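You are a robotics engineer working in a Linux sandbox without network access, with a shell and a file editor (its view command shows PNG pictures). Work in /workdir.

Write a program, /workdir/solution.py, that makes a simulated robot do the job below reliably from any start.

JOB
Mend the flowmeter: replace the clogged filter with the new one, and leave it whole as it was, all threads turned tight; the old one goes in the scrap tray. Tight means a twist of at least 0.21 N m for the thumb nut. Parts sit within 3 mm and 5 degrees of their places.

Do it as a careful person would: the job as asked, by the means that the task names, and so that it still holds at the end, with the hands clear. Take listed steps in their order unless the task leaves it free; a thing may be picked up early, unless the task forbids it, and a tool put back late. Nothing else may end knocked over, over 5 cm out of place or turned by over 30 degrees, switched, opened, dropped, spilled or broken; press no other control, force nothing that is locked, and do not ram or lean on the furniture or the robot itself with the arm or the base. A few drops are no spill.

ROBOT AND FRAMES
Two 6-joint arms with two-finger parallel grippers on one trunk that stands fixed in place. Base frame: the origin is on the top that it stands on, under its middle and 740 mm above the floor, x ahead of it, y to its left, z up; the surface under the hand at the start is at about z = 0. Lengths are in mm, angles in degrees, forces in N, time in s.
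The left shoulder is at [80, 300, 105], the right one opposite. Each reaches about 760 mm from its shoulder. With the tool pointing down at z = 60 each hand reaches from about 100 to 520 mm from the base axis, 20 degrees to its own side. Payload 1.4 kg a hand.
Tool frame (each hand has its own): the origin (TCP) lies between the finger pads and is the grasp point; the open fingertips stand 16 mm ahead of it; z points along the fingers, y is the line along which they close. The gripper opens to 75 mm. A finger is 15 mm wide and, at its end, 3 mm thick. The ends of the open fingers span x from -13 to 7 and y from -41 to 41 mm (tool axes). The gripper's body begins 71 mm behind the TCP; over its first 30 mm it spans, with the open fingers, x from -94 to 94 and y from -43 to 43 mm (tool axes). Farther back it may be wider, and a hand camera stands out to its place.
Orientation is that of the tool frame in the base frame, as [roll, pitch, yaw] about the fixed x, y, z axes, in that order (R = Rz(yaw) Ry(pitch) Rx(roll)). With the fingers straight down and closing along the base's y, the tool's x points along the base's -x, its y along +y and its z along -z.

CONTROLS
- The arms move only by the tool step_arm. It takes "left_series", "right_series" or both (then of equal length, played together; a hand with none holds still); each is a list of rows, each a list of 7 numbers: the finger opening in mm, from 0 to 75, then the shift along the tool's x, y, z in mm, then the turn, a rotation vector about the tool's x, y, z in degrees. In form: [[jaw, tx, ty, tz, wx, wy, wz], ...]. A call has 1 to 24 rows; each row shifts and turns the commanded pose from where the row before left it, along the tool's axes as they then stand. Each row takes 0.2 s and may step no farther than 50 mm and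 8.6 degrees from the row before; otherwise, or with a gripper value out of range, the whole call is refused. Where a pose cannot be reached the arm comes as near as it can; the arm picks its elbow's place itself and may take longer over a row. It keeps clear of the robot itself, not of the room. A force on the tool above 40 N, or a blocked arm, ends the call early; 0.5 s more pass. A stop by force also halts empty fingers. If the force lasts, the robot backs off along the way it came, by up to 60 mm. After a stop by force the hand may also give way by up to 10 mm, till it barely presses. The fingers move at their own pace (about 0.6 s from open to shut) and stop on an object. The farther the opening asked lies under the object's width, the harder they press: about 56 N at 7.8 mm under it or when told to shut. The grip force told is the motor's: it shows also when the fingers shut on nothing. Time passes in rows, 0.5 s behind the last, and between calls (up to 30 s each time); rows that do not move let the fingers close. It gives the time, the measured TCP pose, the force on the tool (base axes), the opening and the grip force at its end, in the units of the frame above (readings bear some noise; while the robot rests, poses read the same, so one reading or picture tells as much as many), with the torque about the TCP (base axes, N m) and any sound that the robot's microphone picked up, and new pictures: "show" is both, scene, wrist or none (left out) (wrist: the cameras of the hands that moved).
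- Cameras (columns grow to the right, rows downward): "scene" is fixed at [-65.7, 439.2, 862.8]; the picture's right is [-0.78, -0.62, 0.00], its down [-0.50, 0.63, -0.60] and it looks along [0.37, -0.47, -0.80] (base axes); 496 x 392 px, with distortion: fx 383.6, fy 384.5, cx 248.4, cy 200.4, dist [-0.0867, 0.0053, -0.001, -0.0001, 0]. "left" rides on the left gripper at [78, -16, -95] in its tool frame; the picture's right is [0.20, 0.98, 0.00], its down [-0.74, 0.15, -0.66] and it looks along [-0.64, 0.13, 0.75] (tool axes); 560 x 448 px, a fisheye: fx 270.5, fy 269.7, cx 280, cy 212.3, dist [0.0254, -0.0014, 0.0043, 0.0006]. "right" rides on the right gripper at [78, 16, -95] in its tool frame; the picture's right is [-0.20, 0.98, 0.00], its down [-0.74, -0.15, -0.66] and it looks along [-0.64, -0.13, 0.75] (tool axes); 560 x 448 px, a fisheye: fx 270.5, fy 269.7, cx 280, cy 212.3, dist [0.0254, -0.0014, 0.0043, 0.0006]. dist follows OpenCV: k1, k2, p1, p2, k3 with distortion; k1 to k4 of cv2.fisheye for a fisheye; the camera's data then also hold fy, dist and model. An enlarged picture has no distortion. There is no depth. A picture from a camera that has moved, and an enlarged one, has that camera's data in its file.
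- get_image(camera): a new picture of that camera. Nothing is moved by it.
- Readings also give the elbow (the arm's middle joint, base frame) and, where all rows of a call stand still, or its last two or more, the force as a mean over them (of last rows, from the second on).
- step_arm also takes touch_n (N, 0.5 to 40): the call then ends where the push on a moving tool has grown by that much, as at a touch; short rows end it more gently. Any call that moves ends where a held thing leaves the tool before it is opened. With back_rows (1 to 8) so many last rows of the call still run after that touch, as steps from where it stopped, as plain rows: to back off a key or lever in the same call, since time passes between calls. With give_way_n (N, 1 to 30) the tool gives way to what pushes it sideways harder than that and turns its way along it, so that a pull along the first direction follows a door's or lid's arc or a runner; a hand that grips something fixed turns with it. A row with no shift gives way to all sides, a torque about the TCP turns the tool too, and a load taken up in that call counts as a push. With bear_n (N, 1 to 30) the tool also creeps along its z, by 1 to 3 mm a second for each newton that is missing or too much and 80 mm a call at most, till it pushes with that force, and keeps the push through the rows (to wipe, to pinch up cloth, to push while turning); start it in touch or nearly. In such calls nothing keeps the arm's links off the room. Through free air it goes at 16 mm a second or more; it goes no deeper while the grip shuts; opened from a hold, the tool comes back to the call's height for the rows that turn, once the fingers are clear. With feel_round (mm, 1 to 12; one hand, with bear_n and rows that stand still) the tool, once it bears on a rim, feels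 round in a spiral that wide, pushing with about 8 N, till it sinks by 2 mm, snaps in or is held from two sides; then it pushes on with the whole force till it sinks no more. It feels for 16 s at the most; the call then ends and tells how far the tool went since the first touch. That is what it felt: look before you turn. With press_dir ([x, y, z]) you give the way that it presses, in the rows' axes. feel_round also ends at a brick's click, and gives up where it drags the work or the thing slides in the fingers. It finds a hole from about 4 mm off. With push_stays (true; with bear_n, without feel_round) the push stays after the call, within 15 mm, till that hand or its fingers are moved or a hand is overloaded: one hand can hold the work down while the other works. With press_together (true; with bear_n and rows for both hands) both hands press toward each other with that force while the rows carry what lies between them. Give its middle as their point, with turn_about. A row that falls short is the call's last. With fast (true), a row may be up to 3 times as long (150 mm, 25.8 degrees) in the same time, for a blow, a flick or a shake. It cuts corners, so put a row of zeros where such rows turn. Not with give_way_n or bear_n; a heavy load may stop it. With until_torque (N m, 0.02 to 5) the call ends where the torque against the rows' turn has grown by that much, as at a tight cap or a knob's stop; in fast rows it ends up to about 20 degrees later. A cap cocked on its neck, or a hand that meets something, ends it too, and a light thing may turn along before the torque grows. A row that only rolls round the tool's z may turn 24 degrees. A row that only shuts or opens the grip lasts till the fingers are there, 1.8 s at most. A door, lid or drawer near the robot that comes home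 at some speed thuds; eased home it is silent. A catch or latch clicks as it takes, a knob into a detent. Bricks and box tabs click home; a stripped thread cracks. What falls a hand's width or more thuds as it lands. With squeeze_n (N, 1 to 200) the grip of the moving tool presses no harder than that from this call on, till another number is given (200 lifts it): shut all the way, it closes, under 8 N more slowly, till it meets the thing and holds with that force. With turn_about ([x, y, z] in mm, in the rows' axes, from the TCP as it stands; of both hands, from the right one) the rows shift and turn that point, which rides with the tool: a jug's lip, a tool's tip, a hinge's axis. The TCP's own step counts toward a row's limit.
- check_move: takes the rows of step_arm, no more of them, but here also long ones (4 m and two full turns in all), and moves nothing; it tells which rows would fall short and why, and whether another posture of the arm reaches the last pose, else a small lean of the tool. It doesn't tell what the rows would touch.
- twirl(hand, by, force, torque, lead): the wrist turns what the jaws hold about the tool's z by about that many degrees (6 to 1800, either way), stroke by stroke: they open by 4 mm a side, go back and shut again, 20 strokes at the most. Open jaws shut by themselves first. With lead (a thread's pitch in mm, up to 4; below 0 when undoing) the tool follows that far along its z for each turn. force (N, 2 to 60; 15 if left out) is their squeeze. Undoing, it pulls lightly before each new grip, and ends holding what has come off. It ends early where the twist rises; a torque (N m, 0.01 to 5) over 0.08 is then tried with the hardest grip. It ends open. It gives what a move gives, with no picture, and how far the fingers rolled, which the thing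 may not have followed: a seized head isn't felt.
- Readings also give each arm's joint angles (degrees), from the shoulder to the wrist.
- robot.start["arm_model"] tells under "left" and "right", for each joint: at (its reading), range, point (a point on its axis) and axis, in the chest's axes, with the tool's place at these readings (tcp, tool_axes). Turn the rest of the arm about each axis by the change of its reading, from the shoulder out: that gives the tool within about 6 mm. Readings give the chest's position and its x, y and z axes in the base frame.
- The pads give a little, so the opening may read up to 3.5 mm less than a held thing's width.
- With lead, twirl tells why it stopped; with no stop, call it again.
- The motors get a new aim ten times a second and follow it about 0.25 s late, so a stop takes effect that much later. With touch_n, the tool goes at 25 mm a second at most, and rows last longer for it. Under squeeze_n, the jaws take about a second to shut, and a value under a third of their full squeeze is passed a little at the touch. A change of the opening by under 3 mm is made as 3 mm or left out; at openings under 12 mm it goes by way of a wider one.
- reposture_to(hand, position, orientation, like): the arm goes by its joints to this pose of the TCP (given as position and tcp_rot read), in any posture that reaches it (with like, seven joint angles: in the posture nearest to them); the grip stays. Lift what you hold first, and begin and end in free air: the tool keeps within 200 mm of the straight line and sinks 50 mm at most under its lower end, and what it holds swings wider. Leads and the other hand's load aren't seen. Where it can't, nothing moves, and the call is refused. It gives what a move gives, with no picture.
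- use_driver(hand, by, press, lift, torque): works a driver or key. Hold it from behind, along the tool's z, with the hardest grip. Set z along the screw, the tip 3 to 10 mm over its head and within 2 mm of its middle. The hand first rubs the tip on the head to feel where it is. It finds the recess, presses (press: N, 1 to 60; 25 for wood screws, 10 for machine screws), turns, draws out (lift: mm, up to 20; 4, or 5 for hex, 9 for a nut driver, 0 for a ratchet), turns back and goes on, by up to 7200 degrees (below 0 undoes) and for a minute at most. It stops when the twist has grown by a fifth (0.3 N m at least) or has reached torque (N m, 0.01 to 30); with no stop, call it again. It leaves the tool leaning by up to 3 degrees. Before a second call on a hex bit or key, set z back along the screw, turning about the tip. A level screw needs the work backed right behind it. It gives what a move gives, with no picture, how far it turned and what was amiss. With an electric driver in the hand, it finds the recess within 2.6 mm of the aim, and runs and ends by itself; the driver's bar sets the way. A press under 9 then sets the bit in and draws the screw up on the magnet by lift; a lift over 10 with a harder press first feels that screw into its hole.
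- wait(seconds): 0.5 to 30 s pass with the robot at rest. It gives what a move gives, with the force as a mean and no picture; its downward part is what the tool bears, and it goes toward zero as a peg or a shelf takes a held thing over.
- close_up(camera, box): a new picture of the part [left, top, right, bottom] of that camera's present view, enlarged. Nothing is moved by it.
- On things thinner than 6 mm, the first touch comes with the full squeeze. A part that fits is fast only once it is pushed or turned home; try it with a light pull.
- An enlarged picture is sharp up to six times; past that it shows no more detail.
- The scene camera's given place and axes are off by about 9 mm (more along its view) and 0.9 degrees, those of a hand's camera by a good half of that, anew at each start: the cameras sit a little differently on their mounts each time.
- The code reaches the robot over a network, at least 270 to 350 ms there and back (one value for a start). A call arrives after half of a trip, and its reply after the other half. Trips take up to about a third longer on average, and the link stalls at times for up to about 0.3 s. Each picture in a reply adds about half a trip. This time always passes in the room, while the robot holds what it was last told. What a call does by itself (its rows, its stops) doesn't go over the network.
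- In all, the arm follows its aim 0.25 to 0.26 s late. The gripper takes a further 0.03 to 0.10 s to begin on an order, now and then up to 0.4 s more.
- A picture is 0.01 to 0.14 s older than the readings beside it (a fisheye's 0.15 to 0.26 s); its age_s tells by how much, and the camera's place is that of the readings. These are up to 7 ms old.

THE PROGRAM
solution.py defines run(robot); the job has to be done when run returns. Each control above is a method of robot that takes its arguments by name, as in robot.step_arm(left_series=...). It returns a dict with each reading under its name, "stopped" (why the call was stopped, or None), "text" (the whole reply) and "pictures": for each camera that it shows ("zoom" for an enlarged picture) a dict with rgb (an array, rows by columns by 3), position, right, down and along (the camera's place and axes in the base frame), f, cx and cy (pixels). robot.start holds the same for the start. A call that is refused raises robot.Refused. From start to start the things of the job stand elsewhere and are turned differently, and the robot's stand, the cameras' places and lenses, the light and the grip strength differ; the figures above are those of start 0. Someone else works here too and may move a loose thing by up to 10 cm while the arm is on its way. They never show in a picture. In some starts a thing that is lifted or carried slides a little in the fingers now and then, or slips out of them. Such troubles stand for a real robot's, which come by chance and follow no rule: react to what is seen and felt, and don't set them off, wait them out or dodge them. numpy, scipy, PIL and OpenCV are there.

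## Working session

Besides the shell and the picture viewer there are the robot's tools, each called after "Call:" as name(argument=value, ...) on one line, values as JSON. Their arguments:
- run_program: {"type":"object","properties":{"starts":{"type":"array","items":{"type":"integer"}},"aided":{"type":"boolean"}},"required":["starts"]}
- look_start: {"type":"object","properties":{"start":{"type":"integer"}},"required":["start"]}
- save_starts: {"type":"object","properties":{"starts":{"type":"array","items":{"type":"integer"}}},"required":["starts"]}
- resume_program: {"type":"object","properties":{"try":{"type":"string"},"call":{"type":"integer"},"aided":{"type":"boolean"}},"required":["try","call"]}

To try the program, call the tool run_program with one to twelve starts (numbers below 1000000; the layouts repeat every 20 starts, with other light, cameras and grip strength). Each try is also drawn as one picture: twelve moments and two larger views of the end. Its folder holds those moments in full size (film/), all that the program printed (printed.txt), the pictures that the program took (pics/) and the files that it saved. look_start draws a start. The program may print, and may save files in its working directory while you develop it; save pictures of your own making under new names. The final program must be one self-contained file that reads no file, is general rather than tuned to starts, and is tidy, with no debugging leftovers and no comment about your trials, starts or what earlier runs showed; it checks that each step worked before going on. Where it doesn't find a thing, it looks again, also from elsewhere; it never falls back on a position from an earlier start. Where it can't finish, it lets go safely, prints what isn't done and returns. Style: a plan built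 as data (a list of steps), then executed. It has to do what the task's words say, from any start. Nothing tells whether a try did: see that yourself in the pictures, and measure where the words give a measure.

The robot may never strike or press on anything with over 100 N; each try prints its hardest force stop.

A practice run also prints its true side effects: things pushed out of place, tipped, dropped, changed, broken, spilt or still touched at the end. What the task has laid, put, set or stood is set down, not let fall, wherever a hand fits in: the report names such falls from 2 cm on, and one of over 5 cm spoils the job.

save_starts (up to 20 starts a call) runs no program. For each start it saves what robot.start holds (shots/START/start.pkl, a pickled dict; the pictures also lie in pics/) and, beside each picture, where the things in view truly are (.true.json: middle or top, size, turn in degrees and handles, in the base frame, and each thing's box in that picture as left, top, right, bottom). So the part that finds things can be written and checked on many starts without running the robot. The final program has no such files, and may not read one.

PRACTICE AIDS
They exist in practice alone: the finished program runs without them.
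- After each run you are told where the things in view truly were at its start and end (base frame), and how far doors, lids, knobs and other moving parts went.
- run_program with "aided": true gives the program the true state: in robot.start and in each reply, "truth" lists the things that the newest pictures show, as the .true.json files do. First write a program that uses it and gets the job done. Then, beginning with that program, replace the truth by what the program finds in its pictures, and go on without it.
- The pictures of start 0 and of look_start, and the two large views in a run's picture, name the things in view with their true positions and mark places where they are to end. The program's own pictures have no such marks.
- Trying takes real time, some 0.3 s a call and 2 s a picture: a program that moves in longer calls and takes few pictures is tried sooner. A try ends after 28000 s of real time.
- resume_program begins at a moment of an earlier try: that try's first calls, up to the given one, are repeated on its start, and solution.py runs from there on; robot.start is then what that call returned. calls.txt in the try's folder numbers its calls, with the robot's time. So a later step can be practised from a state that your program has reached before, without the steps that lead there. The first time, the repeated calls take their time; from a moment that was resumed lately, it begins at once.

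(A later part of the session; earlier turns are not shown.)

```bash
cd /workdir && sed -n 420,800p dev/main.py
```

```text
    information: np.ndarray = None
    share: float = 0.0  # of the outline that lies on edges of the picture
    count: int = 0

    @property
    def merit(self):
        return self.share * self.count


def fit(picture, solids, guess, others, known, search):
    """Fits a body's pose in the camera, starting from a guess that is up to `search` pixels off."""
    def refined(pose, reaches):
        for reach in reaches:
            outline = Outline(picture, solids, pose, others)
            if len(outline.points) < 12:
                return Fit(guess)
            (errors, seen), slopes = outline.errors(reach), outline.slopes()
            so_far, step = untwist(inverse(guess) @ pose), np.zeros(6)
            for width in reach / np.array([2, 3, 4, 4]):
                weights = seen / (1 + ((errors - slopes @ step) / width) ** 2) ** 2 / (1.2 if reach > 3 else 0.8) ** 2
                information = slopes.T @ (slopes * weights[:, None])
                step = np.linalg.solve(information + known, slopes.T @ (weights * errors) - known @ so_far)
            pose = pose @ twist(step)
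        good = seen & (abs(errors - slopes @ step) < np.sqrt(max(picture.focal[0] / 270, 1)))
        return Fit(pose, information, good.mean(), good.sum())

    starts, first = [guess], Outline(picture, solids, guess, others)
    if len(first.points) >= 12 and search > 6:
        starts.append(first.best_shift(search))
    reaches = [reach for reach in (12, 8) if reach < 0.6 * search] + [5, 4, 3, 2.5]
    return max((refined(start, reaches) for start in starts), key=lambda found: found.merit)


def best_fit(picture, solids, guesses, *arguments):
    return max((fit(picture, solids, guess, *arguments) for guess in guesses), key=lambda found: found.merit)


def fit_rolled(picture, solids, guess, others, known, search):
    """Fits a body that lies on its side and may point any way."""
    for yaws in (range(0, 360, 30), (0, -12, 12, -24, 24, 180)):
        found = best_fit(picture, solids, (guess @ frame(axes=rz(yaw)) for yaw in yaws), others, known, search)
        x, y, _, _, _, yaw = untwist(inverse(guess) @ found.pose)
        guess, search = guess @ twist([x, y, 0, 0, 0, yaw]), search / 2
    return found


def fit_fallen(picture, solids, guess, others, period):
    """Fits a body that may have come to lean on something: first its round middle, then the rest."""
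    top = max(solid.corners[:, 2].max() for solid in solids)
    leans = [np.eye(3)] + [turn([*polar(0.3, angle), 0]) for angle in range(0, 360, 60)]
    guesses = (guess @ frame([0, 0, top + rise], axes) @ frame([0, 0, -top])
               for rise in np.arange(-0.2 * top, 0.4 * top, 20) for axes in leans)
    middle = best_fit(picture, solids[:2], guesses, others, spread(15, [10, 10, 1]), 60).pose
    guesses = (middle @ frame(axes=rz(yaw)) for yaw in np.arange(-period / 2, period / 2 + 1, 6))
    return best_fit(picture, solids, guesses, others, spread(4, [4, 4, 6]), 6)


# ---------------------------------------------------------------- searching the table

CELL = 5
GRID = np.mgrid[-650:651:CELL, -650:651:CELL].transpose(1, 2, 0).astype(float)
TABLE = np.pad(GRID, ((0, 0), (0, 0), (0, 1)))


def from_above(solids, places=GRID):
    """The height and the paint of what is uppermost at each place."""
    eye = 1e5
    rays = unit(np.c_[places.reshape(-1, 2), np.full(places.size // 2, -eye)])
    depth, paint = cast([(solids, frame([0, 0, -eye]))], rays)
    return np.maximum(eye + depth * rays[:, 2], 0).reshape(places.shape[:-1]), (paint % SHADED).reshape(places.shape[:-1])


def likely_poses(picture, view, forms, ground=(), odds=1):
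    """The poses, best first, at which one of some (solids, yaw) forms would show its colours amid those of the ground."""
    @cache
    def hues(height):
        return picture.hues(apply(view, np.dstack([GRID, floor + height])))

    def count(mask, seen):
        return cv2.filter2D(np.float32(seen), -1, np.float32(mask), borderType=cv2.BORDER_CONSTANT)

    floor, backdrop = from_above(ground)
    reach = int(max(length(solid.corners[:, :2]).max() for solids, _ in forms for solid in solids) / CELL) + 5
    middle, scores = slice(len(GRID) // 2 - reach, len(GRID) // 2 + reach + 1), []
    for solids, yaw in forms:
        height, paint = from_above([solid.moved(frame(axes=rz(yaw))) for solid in solids], GRID[middle, middle])
        height = np.round(height / 12) * 12
        around = cv2.dilate(np.uint8(paint != GREEN), np.ones((7, 7))) & (paint == GREEN)
        score = (count(around, (hues(0) == HUES[backdrop]) | (hues(height.max()) == HUES[backdrop])) / around.sum()) ** 2
        for own in set(paint.ravel()) - {GREEN, UNKNOWN}:
            mask = paint == own
            score *= sum(count(mask & (height == z), hues(z) == HUES[own]) for z in set(height[mask])) / mask.sum()
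        scores.append(score * odds * (score > 0.05))
    best, poses = np.max(scores, 0), []
    while best.max() > max(0.01, np.max(scores) / 3) and len(poses) < 3:
        cell = np.unravel_index(best.argmax(), best.shape)
        poses.append(frame([*GRID[cell], floor[cell]], rz(forms[np.argmax([score[cell] for score in scores])][1])))
        best[length(GRID - GRID[cell]) < reach * CELL] = 0
    return poses


class Camera:
    """A camera that stands still."""

    def __init__(self, robot, name):
        self.robot, self.name = robot, name
        self.lens = Picture(robot.start["pictures"][name])
        self.mount = inverse(self.lens.pose)

    @property
    def view(self):
        """The world in the camera's frame."""
        return self.mount

    def riders(self, *but):
        """The bodies that move with the camera."""
        return []

    def picture(self, around=None, radius=0):
        """The whole view, or a close-up of a ball round a point of the world."""
        if around is None:
            return Picture(self.robot.get_image(camera=self.name)["pictures"][self.name])
        point = apply(self.view, around)
        half = np.clip(radius * self.lens.focal[0] / length(point), 30, 170)
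        middle = np.clip(self.lens.project(point), half, self.lens.size - half)
        return self.close_up([*(middle - half), *(middle + half)])

    def close_up(self, corners):
        return Picture(self.robot.close_up(camera=self.name, box=[int(v) for v in corners])["pictures"]["zoom"])


# ---------------------------------------------------------------- shapes of things

def box(xs, ys, zs):
    return [(x, y, z) for x in xs for y in ys for z in zs]


# Cross-sections of a finger from tip to root, with y counted from the face of its pad.
FINGER = np.array([[(7, 0, 16), (7, 2.72, 16), (-5.6, 2.45, 16), (-5.6, 0, 16)],
                   [(7.1, 0, -11.2), (7.1, 7.5, -11.2), (-28.8, 4.5, -11.2), (-28.8, 0.75, -11.2)],
                   [(7.3, 3, -54), (7.3, 25.1, -54), (-65.2, 15, -54), (-65.2, 1.9, -54)]])


def hand_solids(gap):
    fingers = [Block((FINGER[k:k + 2].reshape(-1, 3) + [0, gap / 2 + 0.16, 0]) * [1, side, 1], BLACK)
               for side in (-1, 1) for k in (0, 1)]
    return fingers + [Block(box((-94, 10), (-75, 75), (-52, -95)), UNKNOWN, edges=False)]


def hand_points(gap):
    """Points on the fingers, the gripper's body and its camera, for checking clearance."""
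    sections = np.vstack([np.linspace(FINGER[0], FINGER[1], 7), np.linspace(FINGER[1], FINGER[2], 8)[1:]])
    blade = np.linspace(sections, np.roll(sections, 1, 1), 4, endpoint=False).reshape(-1, 3)
    finger = np.vstack([blade, box((-94, -84, -74), (0, 11, 22), [-52])]) + [0, gap / 2, 0]
    body = box(np.linspace(-94, 10, 8), np.linspace(-43, 43, 7), [-71]) + box([-94], (-15, 0, 15), [-52])
    camera = box(np.linspace(10, 70, 4), (-20, 0, 20), [-90]) + box((62, 78, 94), (-32, -11, 11, 32), (-80, -110))
    return np.vstack([finger, finger * [1, -1, 1], body, camera])


STUD_ANGLES = (0, 120, 240)
STUDS = [polar(68, angle) for angle in STUD_ANGLES]
DISC_TOP, LUG_TOP, STUD_TOP = 56, 62, 84.5
PITCH, THREAD_TOP = 1.25, 70
BODY = [Block([(sx * x, sy * y, z) for sx in (-1, 1) for sy in (-1, 1)
               for x, y, z in ((90.6, 90.6, 0), (95, 90.6, 4.4), (90.6, 95, 4.4),
                               (95, 90.6, 45.6), (90.6, 95, 45.6), (90.6, 90.6, 50))], BLUE),
        Round(89.85, 50, DISC_TOP, METAL, shaded=True),
        Block(box((-18, 18), (-122, 122), (0, 5)), UNKNOWN, edges=False),
        Block(box((90, 130), (-18, 18), (6, 44)), UNKNOWN, edges=False),
        Block(box((-95.5, -90), (-80, 80), (11, 36)), UNKNOWN, edges=False)]
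BODY += [Round(4, DISC_TOP, STUD_TOP, UNKNOWN, stud, edges=False) for stud in STUDS]
NUT = [Round(14, 5, 15.8, BRASS), Round(9, 0, 5, BRASS)]
NOZZLE = [Round(29, 0, 74, METAL, shaded=True), Round(25, 70, 74.02, METAL + SHADED)]
NOZZLE += [Round(14, 0, 6, METAL, stud, shaded=True) for stud in STUDS]
NOZZLE += [Block(box((25, 60), (-11.2, 11.2), (0, 6)), METAL, shaded=True).moved(frame(axes=rz(angle)))
           for angle in STUD_ANGLES]
STRAIGHTENER = [Round(24, 4, 34, TEAL, shaded=True), Round(20.3, 30, 34.02, METAL)]
NEW_FILTER = [Round(24, 0.6, 27.2, YELLOW, shaded=True)]
OLD_FILTER = [Round(24, 22, 27.2, DIRT, shaded=True), Round(23.5, 0.6, 22, BLACK)]
TRAY_FLOOR = 4
TRAY = [Block(box((-74, 74), (-59, 59), (0, TRAY_FLOOR)), RED)]
TRAY += [Block([(out - dx, end * (along - dy), z) for end in (-1, 1)
                for dx, dy, z in ((0, 5, 40), (5, 0, 40), (9, 0, 40), (7, 7, 0), (10, 7, 0))], RED).moved(frame(axes=rz(angle)))
         for out, along, angle in ((81, 66, 0), (66, 81, 90), (81, 66, 180), (66, 81, 270))]
POSTS = [Round(42, 0, 150, UNKNOWN, foot[:2], edges=False) for foot in FOOT.values()]
POSTS += [Round(55, 0, 700, UNKNOWN, edges=False)]


UPRIGHT, LYING, INVERTED = 0, 90, 180  # a lying part has its foot toward x


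def tumbled(shape, posture):
    """The solids of a round part in a posture."""
    if posture == UPRIGHT:
        return shape
    height, radius = max(solid.top for solid in shape), shape[0].radius
    if posture == INVERTED:
        return [replace(solid, bottom=height - solid.top, top=height - solid.bottom) for solid in shape]
    return [Block([(height / 2 - z, *(polar(solid.radius, angle) + [0, radius])) for angle in range(0, 360, 15)
                   for z in (solid.bottom, solid.top)], solid.paint) for solid in shape]


@dataclass(eq=False)
class Part:
    """A thing on the table. Its frame lies under its middle; its first solid is the one to grip."""
    name: str
    shape: list  # its solids when it stands upright
    pose: np.ndarray = None
    fixed: bool = False  # it sits fast in its place in the meter
    period: float = 0  # of its symmetry, if it is not round
    seat: tuple = None  # where it comes to rest when it is let down into the meter
    bay: np.ndarray = None  # the pose in which it waits while the meter is open
    entry: float = 0  # the height over its seat from which it is guided
    keep_yaw: bool = False
    waist: float = 0  # the height of the fingertips that grip it standing
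    squeeze: float = 20
    face: tuple = None  # two radii, and the posture in which its top is plain between them
    unsure: bool = False  # it may have tumbled, or lean on something
    fallen: bool = False  # it has not been set down where it is
    odds: np.ndarray = None  # of each place on the table, while it is being searched for

    def __post_init__(self):
        self.assume(UPRIGHT)

    def assume(self, posture):
        self.posture, self.solids = posture, tumbled(self.shape, posture)
        self.points = np.vstack([solid.corners for solid in self.solids])
        self.height, self.radius = self.points[:, 2].max(), length(self.points[:, :2]).max()

    @property
    def width(self):
        return 2 * self.shape[0].radius

    @property
    def gap(self):
        return min(self.width + 12, 75)

    @property
    def grip_height(self):
        return self.width / 2 - 4 if self.posture == LYING else self.waist

    @property
    def over_seat(self):
        return length(self.pose[:2, 3] - self.seat[:2]) < 6

    @property
    def leans(self):
        return lean(self.pose) > 4

    @property
    def postures(self):
        """The postures in which it may be found."""
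        return (UPRIGHT, INVERTED, LYING) if self.unsure and not self.period else (self.posture,)

    def placed(self):
        return [solid.moved(self.pose) for solid in self.solids]

    def judge_face(self, picture, pose):
        """Tells from its upper face which way up the standing part is, given its pose in the camera."""
        (*radii, plain), top = self.face, self.solids[0].top
        spokes = [[(*polar(radius, angle), top) for radius in np.arange(*radii, 0.5)] for angle in range(0, 360, 10)]
        self.assume(plain if picture.pattern(apply(pose, spokes)) < 0.125 else INVERTED - plain)
        self.pose = self.pose @ frame([0, 0, top - self.solids[0].top])

    def is_at(self, place, within=2.5):
        return max(length(self.pose[:2, 3] - place[:2]), abs(self.pose[2, 3] - place[2])) < within and not self.leans


def clearance(points, solids):
    """The least distance of points (of each set of them, if there are several) from solids and the table."""
    return np.min([points[..., 2]] + [solid.distance(points) for solid in solids], 0).min(-1)


# ---------------------------------------------------------------- one arm

EASINGS = sorted(((angle, yaw) for angle in range(-40, 62, 2) for yaw in (0, -4, 4, -10, 10, -20, 20, -40, 40)),
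                 key=lambda easing: abs(easing[0]) + 2 * abs(easing[1]))
SLIPPED = "left the tool"  # how the robot words a stop for a slip


class Hand(Camera):
    """Moves one arm in the world frame and keeps learning how far its readings are off.

    The errors are the zero of each joint (6), a twist of the tool (6), a twist of the foot (6)
    and the sag of three links. A Kalman filter updates them from each look at the meter.
    """

    def __init__(self, robot, side):
        super().__init__(robot, side)
        self.side, self.reply = side, robot.start
        self.anchor = frame(FOOT[side])
        self.errors = np.zeros(21)
        self.errors[[6, 8]] = -1.5
        self.doubt = np.diag(np.r_[np.radians([1, 1, 1.2, 3, 3, 2]), 1.2, 1, 1.5, np.radians([0.3, 0.3, 0.6]),
                                   18, 18, 8, np.radians([0.8, 0.8, 2.5, 0.3, 0.3, 0.3])] ** 2)
        self.mount = self.mount @ self.reading  # the tool in the camera's frame
        self.command = self.angles
        self.lag = np.zeros(6)  # of the joints behind their command
        self.jaw = 75
        self.held, self.hold, self.origin = None, None, None  # a part, its pose in the tool, and where it was taken
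        self.calibrated, self.settled = False, True
        self.snags = []  # poses in which it was stopped

    def sense(self, name):
        return self.reply[f"{self.side}_{name}"]

    @property
    def reading(self):
        return frame(self.sense("position"), Rotation.from_euler("xyz", self.sense("tcp_rot"), True).as_matrix())

    @property
    def angles(self):
        return backward(frame(-FOOT[self.side]) @ self.reading)

    @property
    def pose(self):
        return self.model(self.angles)

    @property
    def aim(self):
        """The pose that the tool would come to if nothing held it back."""
        return self.model(self.command - self.lag)

    @property
    def foot(self):
        return self.anchor @ twist(self.errors[12:18])

    @staticmethod
    def offsets(angles, errors):
        sag = errors[18:] * np.sin(np.radians(np.cumsum(angles[1:4])))
        return np.degrees(errors[:6] + np.r_[0, sag, 0, 0])

    def model(self, angles, errors=None):
        errors = self.errors if errors is None else errors
        return self.anchor @ twist(errors[12:18]) @ forward(angles + self.offsets(angles, errors)) @ twist(errors[6:12])

    def solve(self, pose):
        """The joint readings at which the tool truly has a pose."""
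        angles = backward(inverse(self.foot) @ pose @ inverse(twist(self.errors[6:12])))
        return None if angles is None else angles - self.offsets(angles - np.degrees(self.errors[:6]), self.errors)

    def margin(self, pose):
        """How far a pose is from the joints' limits and from bringing the camera onto the arm."""
        angles = self.solve(pose)
        if angles is None:
            return -99
        camera = rz(-angles[0]) @ apply(forward(angles), HAND_CAMERA)
        upper_arm = ry(-angles[1]) @ (camera - [SHOULDER, 0, 0])
        gaps = np.array([length(camera - [0, 0, min(camera[2], -30)]) - 110,
                         length(upper_arm - [0, 0, np.clip(upper_arm[2], 0, UPPER_ARM)]) - 68])
        true = angles + self.offsets(angles, self.errors)
        return min(*(np.minimum(angles, true + 2) - JOINT_LOW), *(JOINT_HIGH - np.maximum(angles, true - 2)), *(gaps / 3))

    def heading_to(self, point):
        return bearing(np.asarray(point)[:2] - self.foot[:2, 3])

    def eased(self, pose, leeway=60):
        """The pose, leaned and turned about the fingertips and at worst shifted, no more than the arm needs to reach it."""
        tips = apply(pose, FINGERTIPS)
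        outward, axis = (np.r_[polar(1, self.heading_to(tips) - angle), 0] for angle in (0, 90))
        toward_ease = outward * np.sign(320 - length(tips[:2] - self.foot[:2, 3]))
        for shift, (angle, yaw) in product(range(0, leeway + 1, 10), EASINGS):
            leaned = frame(tips + shift * toward_ease, turn(axis * np.radians(angle)) @ rz(yaw)) @ frame(-tips) @ pose
            if self.margin(leaned) > 2:
                return leaned
        raise Failed(f"a pose is out of the {self.side} arm's reach")

    def way(self, start, end):
        """Poses from one to another: the wrist turns evenly, the fingertips go straight but keep off the foot."""
        foot, ends = self.foot, [self.solve(pose) for pose in (start, end)]
        tips = [apply(inverse(foot) @ pose, FINGERTIPS) for pose in (start, end)]
        first, last = (np.array([length(tip[:2]), bearing(tip), tip[2]]) for tip in tips)
        half, poses = np.radians(last[1] - first[1]) / 2, []
        for s in np.linspace(0, 1, int(abs(ends[1] - ends[0]).max() / 2.5) + 2):
            radius, heading, height = first + s * (last - first)
            radius = max(radius * np.cos(half) / max(np.cos((2 * s - 1) * half), 1e-3), min(radius, 240))
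            even = inverse(foot) @ self.model(ends[0] + s * (ends[1] - ends[0]))
            tip = apply(even, FINGERTIPS)
            pose = frame([*polar(radius, heading), height], rz(heading - bearing(tip))) @ frame(-tip) @ even
            poses.append(self.eased(foot @ pose))
        return poses
```

```bash
cd /workdir && sed -n 800,1200p dev/main.py
```

```text
        return poses

    # -- motion

    def series(self, steps):
        """The robot's rows for (jaw, joint readings) steps."""
        way = [forward(joints) for joints in (self.command, *(angles + self.lag for _, angles in steps))]
        moves = [untwist(inverse(a) @ b) for a, b in zip(way, way[1:])]
        rows = [np.r_[jaw, move[:3], np.degrees(move[3:])].round(4).tolist() for (jaw, _), move in zip(steps, moves)]
        return {f"{self.side}_series": rows}

    def allows(self, poses):
        """Asks the robot whether its own body leaves room along some poses. The way to the first is not judged."""
        way = [self.solve(poses[int(k)]) for k in np.linspace(0, len(poses) - 1, 10)]
        if any(angles is None for angles in way):
            return False
        steps = [(self.jaw, angles) for angles in (*np.linspace(self.command - self.lag, way[0], 16)[1:-1], *way)]
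        last_short = re.search(r"fall short: row (\d+, )*(\d+)", self.robot.check_move(**self.series(steps))["text"])
        return not last_short or int(last_short[2]) <= len(steps) - len(way)

    def shuns(self, poses):
        """Whether it has been stopped before in a pose like one of these."""
        offsets = (untwist(inverse(snag) @ pose) for snag in self.snags for pose in poses)
        return any(length(offset[:3]) < 80 and np.degrees(length(offset[3:])) < 20 for offset in offsets)

    def play(self, steps, learn=0.0, **options):
        """Runs (jaw, joint readings) steps. Returns why they were stopped, if they were."""
        for first in range(0, len(steps), 24):
            self.reply = self.robot.step_arm(**self.series(steps[first:first + 24]), **options)
            self.jaw, angles = steps[first:first + 24][-1]
            self.command, self.settled = angles + self.lag, False
            if self.reply["stopped"] or "out of reach" in self.reply["text"]:
                self.command, self.lag = self.angles, np.zeros(6)
                return self.reply["stopped"] or "out of reach"
        self.lag = np.clip(self.lag + learn * (self.command - self.angles - self.lag), -4, 4)
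        return None

    def rows(self, poses, jaw, step=30, swing=7.5, start=None):
        """Steps through some poses, none longer than `step` mm and `swing` degrees."""
        steps, last = [], self.command - self.lag if start is None else start
        for pose in poses:
            angles = self.solve(pose)
            if angles is None:
                raise Failed(f"a pose is out of the {self.side} arm's reach")
            way = [forward(between) for between in np.linspace(last, angles, 7)]
            pieces = np.array([untwist(inverse(a) @ b) for a, b in zip(way, way[1:])])
            count = int(6 * max(length(pieces[:, :3]).max() / step, np.degrees(length(pieces[:, 3:]).max()) / swing)) + 1
            steps += [(jaw, between) for between in np.linspace(last, angles, count + 1)[1:]]
            last = angles
        return steps

    def run(self, steps, learn=0.0, **options):
        stopped = self.play(steps, learn, **options)
        if self.held and (SLIPPED in str(stopped) or self.sense("finger_gap") < self.held.width - 6):
            raise Lost(f"the {self.held.name} slipped from the fingers")
        if stopped:
            self.snags.append(self.pose)
            raise Failed(f"the {self.side} arm was stopped: {stopped}")

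    def move(self, poses, step=30, learn=0.5):
        self.run(self.rows(poses, self.jaw, step), learn)

    def slide(self, pose, step=10, learn=0.0):
        self.move(line(self.aim, pose, step), step + 1, learn)

    def rise(self, height):
        self.move([self.eased(pose) for pose in line(self.aim, raised(self.aim, height), 15)], learn=0.7)

    def strays(self, pose, sideways, upward):
        offset = self.pose[:3, 3] - pose[:3, 3]
        return length(offset[:2]) > sideways or abs(offset[2]) > upward

    def home_in(self, pose, *tolerances):
        for _ in range(3):
            if self.strays(pose, *tolerances):
                self.slide(pose, learn=0.6)

    def ease_down(self, pose, up=np.array([0, 0, 1])):
        """Comes down onto a pose in short steps, learning on the way how friction holds the joints back."""
        self.home_in(self.eased(frame(up * ((self.aim - pose)[:3, 3] @ up)) @ pose), 3.5, 7)
        for height in (7, 3.5, 0):
            self.slide(frame(up * height) @ pose, learn=0.7)
            if self.strays(frame(up * height) @ pose, 12, 12):
                break
        else:
            self.home_in(pose, 0.8, 1.5)
        if self.strays(pose, 3, 5):
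            self.snags.append(self.pose)
            raise Failed(f"the {self.side} hand is held back")

    def grip(self, jaw, squeeze=200):
        self.run([(jaw, self.command - self.lag)], squeeze_n=squeeze)

    def synchronise(self):
        """Gives the arm an absolute command, so that later rows start from a known one."""
        command = self.command - self.lag
        pose = frame(FOOT[self.side]) @ forward(command)
        self.reply = self.robot.reposture_to(
            hand=self.side, position=pose[:3, 3].tolist(), like=self.sense("joint angles"),
            orientation=Rotation.from_matrix(pose[:3, :3]).as_euler("xyz", True).tolist())
        self.command, self.lag, self.settled = command, np.clip(command - self.angles, -4, 4), False

    # -- its camera

    @property
    def view(self):
        return self.mount @ inverse(self.pose)

    def picture(self, around=None, radius=0):
        if not self.settled:
            self.reply, self.settled = self.robot.wait(seconds=0.6), True
        return super().picture(around, radius)

    def riders(self, *but):
        load = [(self.held.solids, self.mount @ self.hold)] if self.held and self.held not in but else []
        return [(hand_solids(self.sense("finger_gap")), self.mount)] + load

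    def calibrate_mount(self):
        """Finds the camera's true place on the gripper from the outline of the open fingers."""
        picture = self.close_up([130, 110, 430, 370])
        fingers = hand_solids(self.sense("finger_gap"))
        rough = fit(picture, fingers, self.mount, [], spread(6, 3), 45)
        found = Fit(frame(rough.pose[:3, 3], self.mount[:3, :3]))
        for search in (12, 4):
            found = fit(picture, fingers, found.pose, [], spread(6, 0.3), search)
        if found.share > 0.6:
            self.mount = found.pose
        return found.share > 0.6

    def slopes(self, errors):
        """How the world, as the camera sees it, twists with each error."""
        angles = self.angles
        back = inverse(self.model(angles, errors))
        return np.stack([untwist(self.model(angles, errors + d) @ back) / -1e-5 for d in np.eye(21) * 1e-5], 1)

    def correct(self, found):
        """Takes in a fit of the meter."""
        trust = np.linalg.inv(np.linalg.inv(found.information / 4 + spread(100, 30)) + np.linalg.inv(spread(0.15, 0.05)))
        self.doubt[6:12, 6:12] += np.linalg.inv(spread(0.2, 0.04))
        known, errors = np.linalg.inv(self.doubt), self.errors.copy()
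        for _ in range(3):
            slopes = self.slopes(errors)
            off = untwist(self.model(self.angles, errors) @ inverse(self.mount) @ found.pose)
            self.doubt = np.linalg.inv(slopes.T @ trust @ slopes + known)
            errors += self.doubt @ (slopes.T @ trust @ off - known @ (errors - self.errors))
        self.errors = errors


# ---------------------------------------------------------------- the workplace

SWINGS = np.arange(-120, 121, 5)  # headings of the tool, from the line between the arm's foot and the work
TILTS = range(-35, 51, 5)
TIPPING_TILTS, TIPPING_SWING = (45, -36), 80  # as near to a quarter turn as the table lets the gripper come
HEADROOM = 15  # kept to all things on the way
CRUISE = 90  # kept to the table on long ways, since loose things may have been moved


class Workplace:
    """Knows where things are, looks for them, and moves the hands among them."""

    def __init__(self, robot):
        self.scene = Camera(robot, "scene")
        self.hands = [Hand(robot, side) for side in FOOT]
        self.hand = self.hands[0]  # the one at work
        self.posts = Part("robot", POSTS, frame())
        self.body = Part("flowmeter", BODY, frame(), fixed=True)
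        self.nuts = [Part(f"thumb nut {k + 1}", NUT, frame([*stud, LUG_TOP]), fixed=True,
                          seat=(*stud, THREAD_TOP), entry=STUD_TOP - THREAD_TOP, waist=6.5, face=(6.5, 11.5, UPRIGHT))
                     for k, stud in enumerate(STUDS)]
        self.nozzle = Part("inlet nozzle", NOZZLE, frame([0, 0, DISC_TOP]), fixed=True, period=120,
                           seat=(0, 0, DISC_TOP), entry=52, keep_yaw=True, waist=45, squeeze=45)
        self.straightener = Part("flow straightener", STRAIGHTENER, frame([0, 0, 74]),
                                 seat=(0, 0, 74), entry=4, keep_yaw=True, waist=12, face=(3, 13, INVERTED))
        self.old_filter = Part("clogged filter", OLD_FILTER, frame([0, 0, 50]), seat=(0, 0, 50), entry=6, waist=10.5)
        self.new_filter = Part("new filter", NEW_FILTER, seat=(0, 0, 50), entry=6, waist=10.5, face=(16, 22, INVERTED))
        self.tray = Part("scrap tray", TRAY, period=180)
        self.parts = [self.posts, self.body, *self.nuts, self.nozzle, self.straightener,
                      self.old_filter, self.new_filter, self.tray]

    def standing(self, *but):
        return [part for part in self.parts if part.pose is not None and part not in (*but, self.hand.held)]

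    def solids(self, *but):
        return [solid for part in self.standing(*but) for solid in part.placed()]

    def bodies(self, camera, *but):
        """What a camera has before it, as (solids, pose in the camera) pairs."""
        return camera.riders(*but) + [(self.solids(*but), camera.view)]

    # -- moving about

    def room(self, hand, tips, tilt, gap, solids, lifts=(0,), slope=np.eye(3)):
        """For each swing, the room to spare (in mm and degrees) with the fingertips at a point and above it."""
        headings = hand.heading_to(tips) + SWINGS
        room = np.array([min(hand.margin(raised(reach_pose(tips, heading, tilt, slope), lift)) for lift in lifts)
                         for heading in headings], float)
        room = np.minimum(room, length(tips[:2] - hand.foot[:2, 3]) - 165 + 0.2 * tips[2] - 2 * min(tilt + 10, 0))
        points = apply(reach_pose([0, 0, 0], 0, tilt), hand_points(gap))
        near = [solid for solid in solids if solid.distance(np.asarray(tips)) < 170]
        if (room > 0).any():
            turned = np.array([points @ (slope @ rz(heading)).T for heading in headings[room > 0]])
            room[room > 0] = np.minimum(room[room > 0], clearance(turned + tips, near))
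        return room

    def overreach(self, tips, headings, tilt):
        """For each heading, how far the gripper gets out beyond the meter, where other things may stand."""
        points = apply(reach_pose([0, 0, 0], 0, tilt), hand_points(60))
        outward = self.posts.pose[:3, 0] - [0, 0, 0.4]
        return np.array([max(((points @ rz(heading).T + tips) @ outward).max() - 130, 0) for heading in headings])

    def travel(self, goal):
        """Goes to a pose, no higher than it takes to clear everything on the way."""
        hand, solids = self.hand, self.solids()
        points = hand_points(hand.jaw)
        if hand.held:
            points = np.vstack([points, apply(hand.hold, hand.held.points)])
        ends = [hand.aim, goal]
        heights = [apply(pose, points)[:, 2].min() for pose in ends]
        lowest = max(min(heights), CRUISE * (length(goal[:2, 3] - hand.aim[:2, 3]) > 70))
        for height in np.arange(lowest, max(lowest + 1, 260), 8):
            way = hand.way(*(hand.eased(raised(pose, max(height - z, 0))) for pose, z in zip(ends, heights)))
            if all(clearance(apply(pose, points), solids) >= HEADROOM for pose in way) and self.allowed(way):
                break
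        if height > heights[0]:
            hand.rise(height - heights[0])
        hand.move(way[::-4][::-1] + [hand.eased(pose) for pose in line(way[-1], goal, 25)[:-1]] + [goal])

    def hover(self, inward, swing=0):
        """Holds the hand high near its foot, with the arm and the tool turned so far toward the other arm."""
        hand = self.hand
        arm, tool = bearing(hand.foot[:, 0]) + np.array([inward, inward + swing]) * (-1 if hand.side == "left" else 1)
        self.travel(hand.eased(reach_pose(hand.foot[:3, 3] + [*polar(230, arm), 70], tool, 0)))

    def rest(self):
        self.hover(-60)

    def move_robot(self, motion, hands):
        """Corrects where the robot is thought to stand."""
        self.posts.pose = motion @ self.posts.pose
        for hand in hands:
            hand.anchor = motion @ hand.anchor

    def nearer_hand(self):
        return min(self.hands, key=lambda hand: length(hand.foot[:2, 3]) - 40 * (hand.side == "left"))

    def usable_hands(self):
        return [self.hand] + [hand for hand in self.hands if hand is not self.hand and not self.hand.held]

    def switch(self, hand):
        if hand is not self.hand:
            self.rest()
            self.hand = hand

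    def use(self, hand):
        """Makes this the working hand, and calibrates it the first time."""
        self.switch(hand)
        if hand.calibrated:
            return
        hand.grip(75)
        for inward in (-60, -30, 0):
            self.hover(inward)
            if hand.calibrate_mount():
                break
        else:
            raise Failed(f"the {hand.side} camera does not see its fingers")
        seen = 0
        for swing, back, height in ((0, 70, 175), (60, 60, 165), (-60, 60, 165), (0, 30, 150)):
            heading = hand.heading_to([0, 0]) + swing
            self.travel(hand.eased(reach_pose([*polar(-back, heading), height], heading, 0)))
            if self.look_at_meter():
                seen += 1
            elif not seen and (meter := self.spot_meter(hand)) is not None:
                hand.anchor = frame([*-(inverse(hand.view) @ meter)[:2, 3], 0]) @ hand.anchor
        if seen < 3:
            raise Failed(f"the {hand.side} camera does not see the meter")
        hand.calibrated = True

    def allowed(self, poses, slack=0):
        """Whether the robot leaves the working hand room along some poses, even if it strays by `slack` mm."""
        toward = min((post.at - pose[:2, 3] for post in self.posts.placed() for pose in poses), key=length)
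        return length(toward) > 260 or self.hand.allows([frame([*slack * unit(toward), -slack / 3]) @ pose for pose in poses])

    def approachable(self, pose):
        """Whether the working hand may come down to a pose from above."""
        try:
            return self.allowed([self.hand.eased(raised(pose, height), 0) for height in np.linspace(54, 0, 10)], 9)
        except Failed:
            return False

    def best(self, options, enough):
        """Chooses a hand, and the choice of most worth among its (worth, poses, choice) options.

        The other hand is asked only if the working one offers less than `enough`.
        """
        @cache
        def ranked(hand, calibrated):
            return sorted(options(hand), key=lambda option: (hand.shuns(option[1]), -option[0]))

        def offer(hand):
            return max((option[0] for option in ranked(hand, hand.calibrated)), default=-np.inf)

        hands = self.usable_hands()
        for hand in hands if offer(self.hand) >= enough else sorted(hands, key=offer, reverse=True):
            if offer(hand) > -np.inf:
                self.use(hand)
                for _, poses, choice in ranked(hand, True)[:150]:
                    if all(map(self.approachable, poses)):
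                        return choice
        raise OutOfReach("neither hand can get there")

    # -- measuring

    def look_at_meter(self):
        """Corrects the hand's idea of where it is. Tells whether the meter was seen well."""
        hand, picture = self.hand, self.hand.picture()
        fixed = [part for part in self.parts if part.fixed]
        solids, others = [solid for part in fixed for solid in part.placed()], self.bodies(hand, *fixed)
        slopes = hand.slopes(hand.errors)
        for slack in (1, 4):
            doubt = slopes @ hand.doubt @ slopes.T + np.linalg.inv(spread(slack, 0.3 * slack))
            search = 2.5 * np.sqrt(np.trace(doubt[:3, :3]) / 3) * picture.focal[0] / length(hand.view[:3, 3])
            found = fit(picture, solids, hand.view, others, np.linalg.inv(2 * doubt), np.clip(search, 6, 50))
            if search > 12:
                found = fit(picture, solids, found.pose, others, np.linalg.inv(2 * doubt), 8)
            if found.share > 0.62:
                hand.correct(found)
                return True
        return False

    def sight(self, part, camera, guess, doubt=3, yaws=(0,), share=0.58):
        """Measures a part at rest that may be within about `doubt` mm of a guess, and turned by one of some yaws."""
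        middle = apply(guess, [0, 0, part.height / 2])
        picture = camera.picture(middle, part.radius + part.height / 2 + 3 * doubt)
        search = min(2.5 * doubt * picture.focal[0] / length(apply(camera.view, middle)), 60)
        others, known = self.bodies(camera, part), spread([doubt, doubt, 3], [1, 1, 10 if part.unsure else doubt])
        guess, fits = camera.view @ (level(guess) if part.unsure else guess), []
        for posture in part.postures:
            solids, guesses = tumbled(part.shape, posture), (guess @ frame(axes=rz(yaw)) for yaw in yaws)
            if part.unsure and posture == LYING:
                fits.append((1, posture, fit_rolled(picture, solids, guess, others, known, 1.5 * search)))
                continue
            fits.append((1, posture, best_fit(picture, solids, guesses, others, known, search)))
            if part.unsure:
                fits.append((0.8, posture, fit_fallen(picture, solids, guess, others, part.period)))
        odds, posture, found = max(fits, key=lambda entry: entry[0] * entry[2].share * entry[2].merit)
        pose, twins = inverse(camera.view) @ found.pose, (other for other in self.standing(part) if other.shape is part.shape)
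        if found.share < share - 0.06 * (part.unsure and part.period > 0) or found.count <= 30 or lean(pose) > 50:
            return False
        if any(twin.is_at(pose[:3, 3], part.radius) for twin in twins):
            return False
        part.pose = pose if odds < 1 and lean(pose) > 4 else level(pose)
        part.assume(posture)
        if part.unsure and part.face and posture != LYING:
            part.judge_face(picture, found.pose)
        return True

    def check_hold(self):
        """Measures how the held part sits in the fingers."""
        hand, part = self.hand, self.hand.held
        picture = hand.picture(apply(hand.pose @ hand.hold, [0, 0, part.height / 2]), part.radius + part.height / 2 + 10)
        axes = np.kron(np.eye(2), hand.hold[:3, :3])
        known, found = axes.T @ spread([3, 0.7, 3], [1, 4, 1]) @ axes, Fit(None)
        for slid in (0, 6, -6, *range(12, int(part.height - part.grip_height) + 6, 6)):
            if found.share < 0.75:
                guess = hand.mount @ hand.hold @ frame([0, 0, -slid])
                found = max(found, fit(picture, part.solids, guess, self.bodies(hand, part), known, 30),
                            key=lambda found: found.merit)
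        if found.share > 0.5:
            hand.hold = inverse(hand.mount) @ found.pose
        return found.share > 0.5

    def visible(self, part, hand, pose):
        """How many points of a part's outline a hand's camera would see from a pose."""
        view = hand.mount @ inverse(pose)
        return len(Outline(hand.lens, part.solids, view @ part.pose, [(self.solids(part), view)]).points)

    def inspect(self, part):
        """Looks at a part from close by, and from other sides if it is not where it should be."""
        tried, above = [], max(30, 0.8 * part.radius)

        def views(hand):
            tips, solids = part.pose[:3, 3] + [0, 0, part.height + above], self.solids()
            for tilt in range(-35, 56, 15):
                for swing in SWINGS[::4][self.room(hand, tips, tilt, hand.jaw, solids)[::4] > 3]:
                    heading = hand.heading_to(tips) + swing
                    pose = reach_pose(tips, heading, tilt)
                    if all(abs(swing - other) > 45 for other in tried):
                        effort = abs(hand.solve(pose) - hand.angles).max() / 200 + abs(tilt - 15) / 100
                        effort += self.overreach(tips, [heading], tilt)[0] / 30
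                        yield np.log(self.visible(part, hand, pose) + 1) - effort, [pose], (pose, swing)

        for _ in range(3):
            try:
                pose, swing = self.best(views, 1)
            except OutOfReach:
                above += 40
                continue
            self.travel(pose)
            if length(pose[:2, 3]) < 120:
                self.look_at_meter()
            if self.sight(part, self.hand, part.pose):
```

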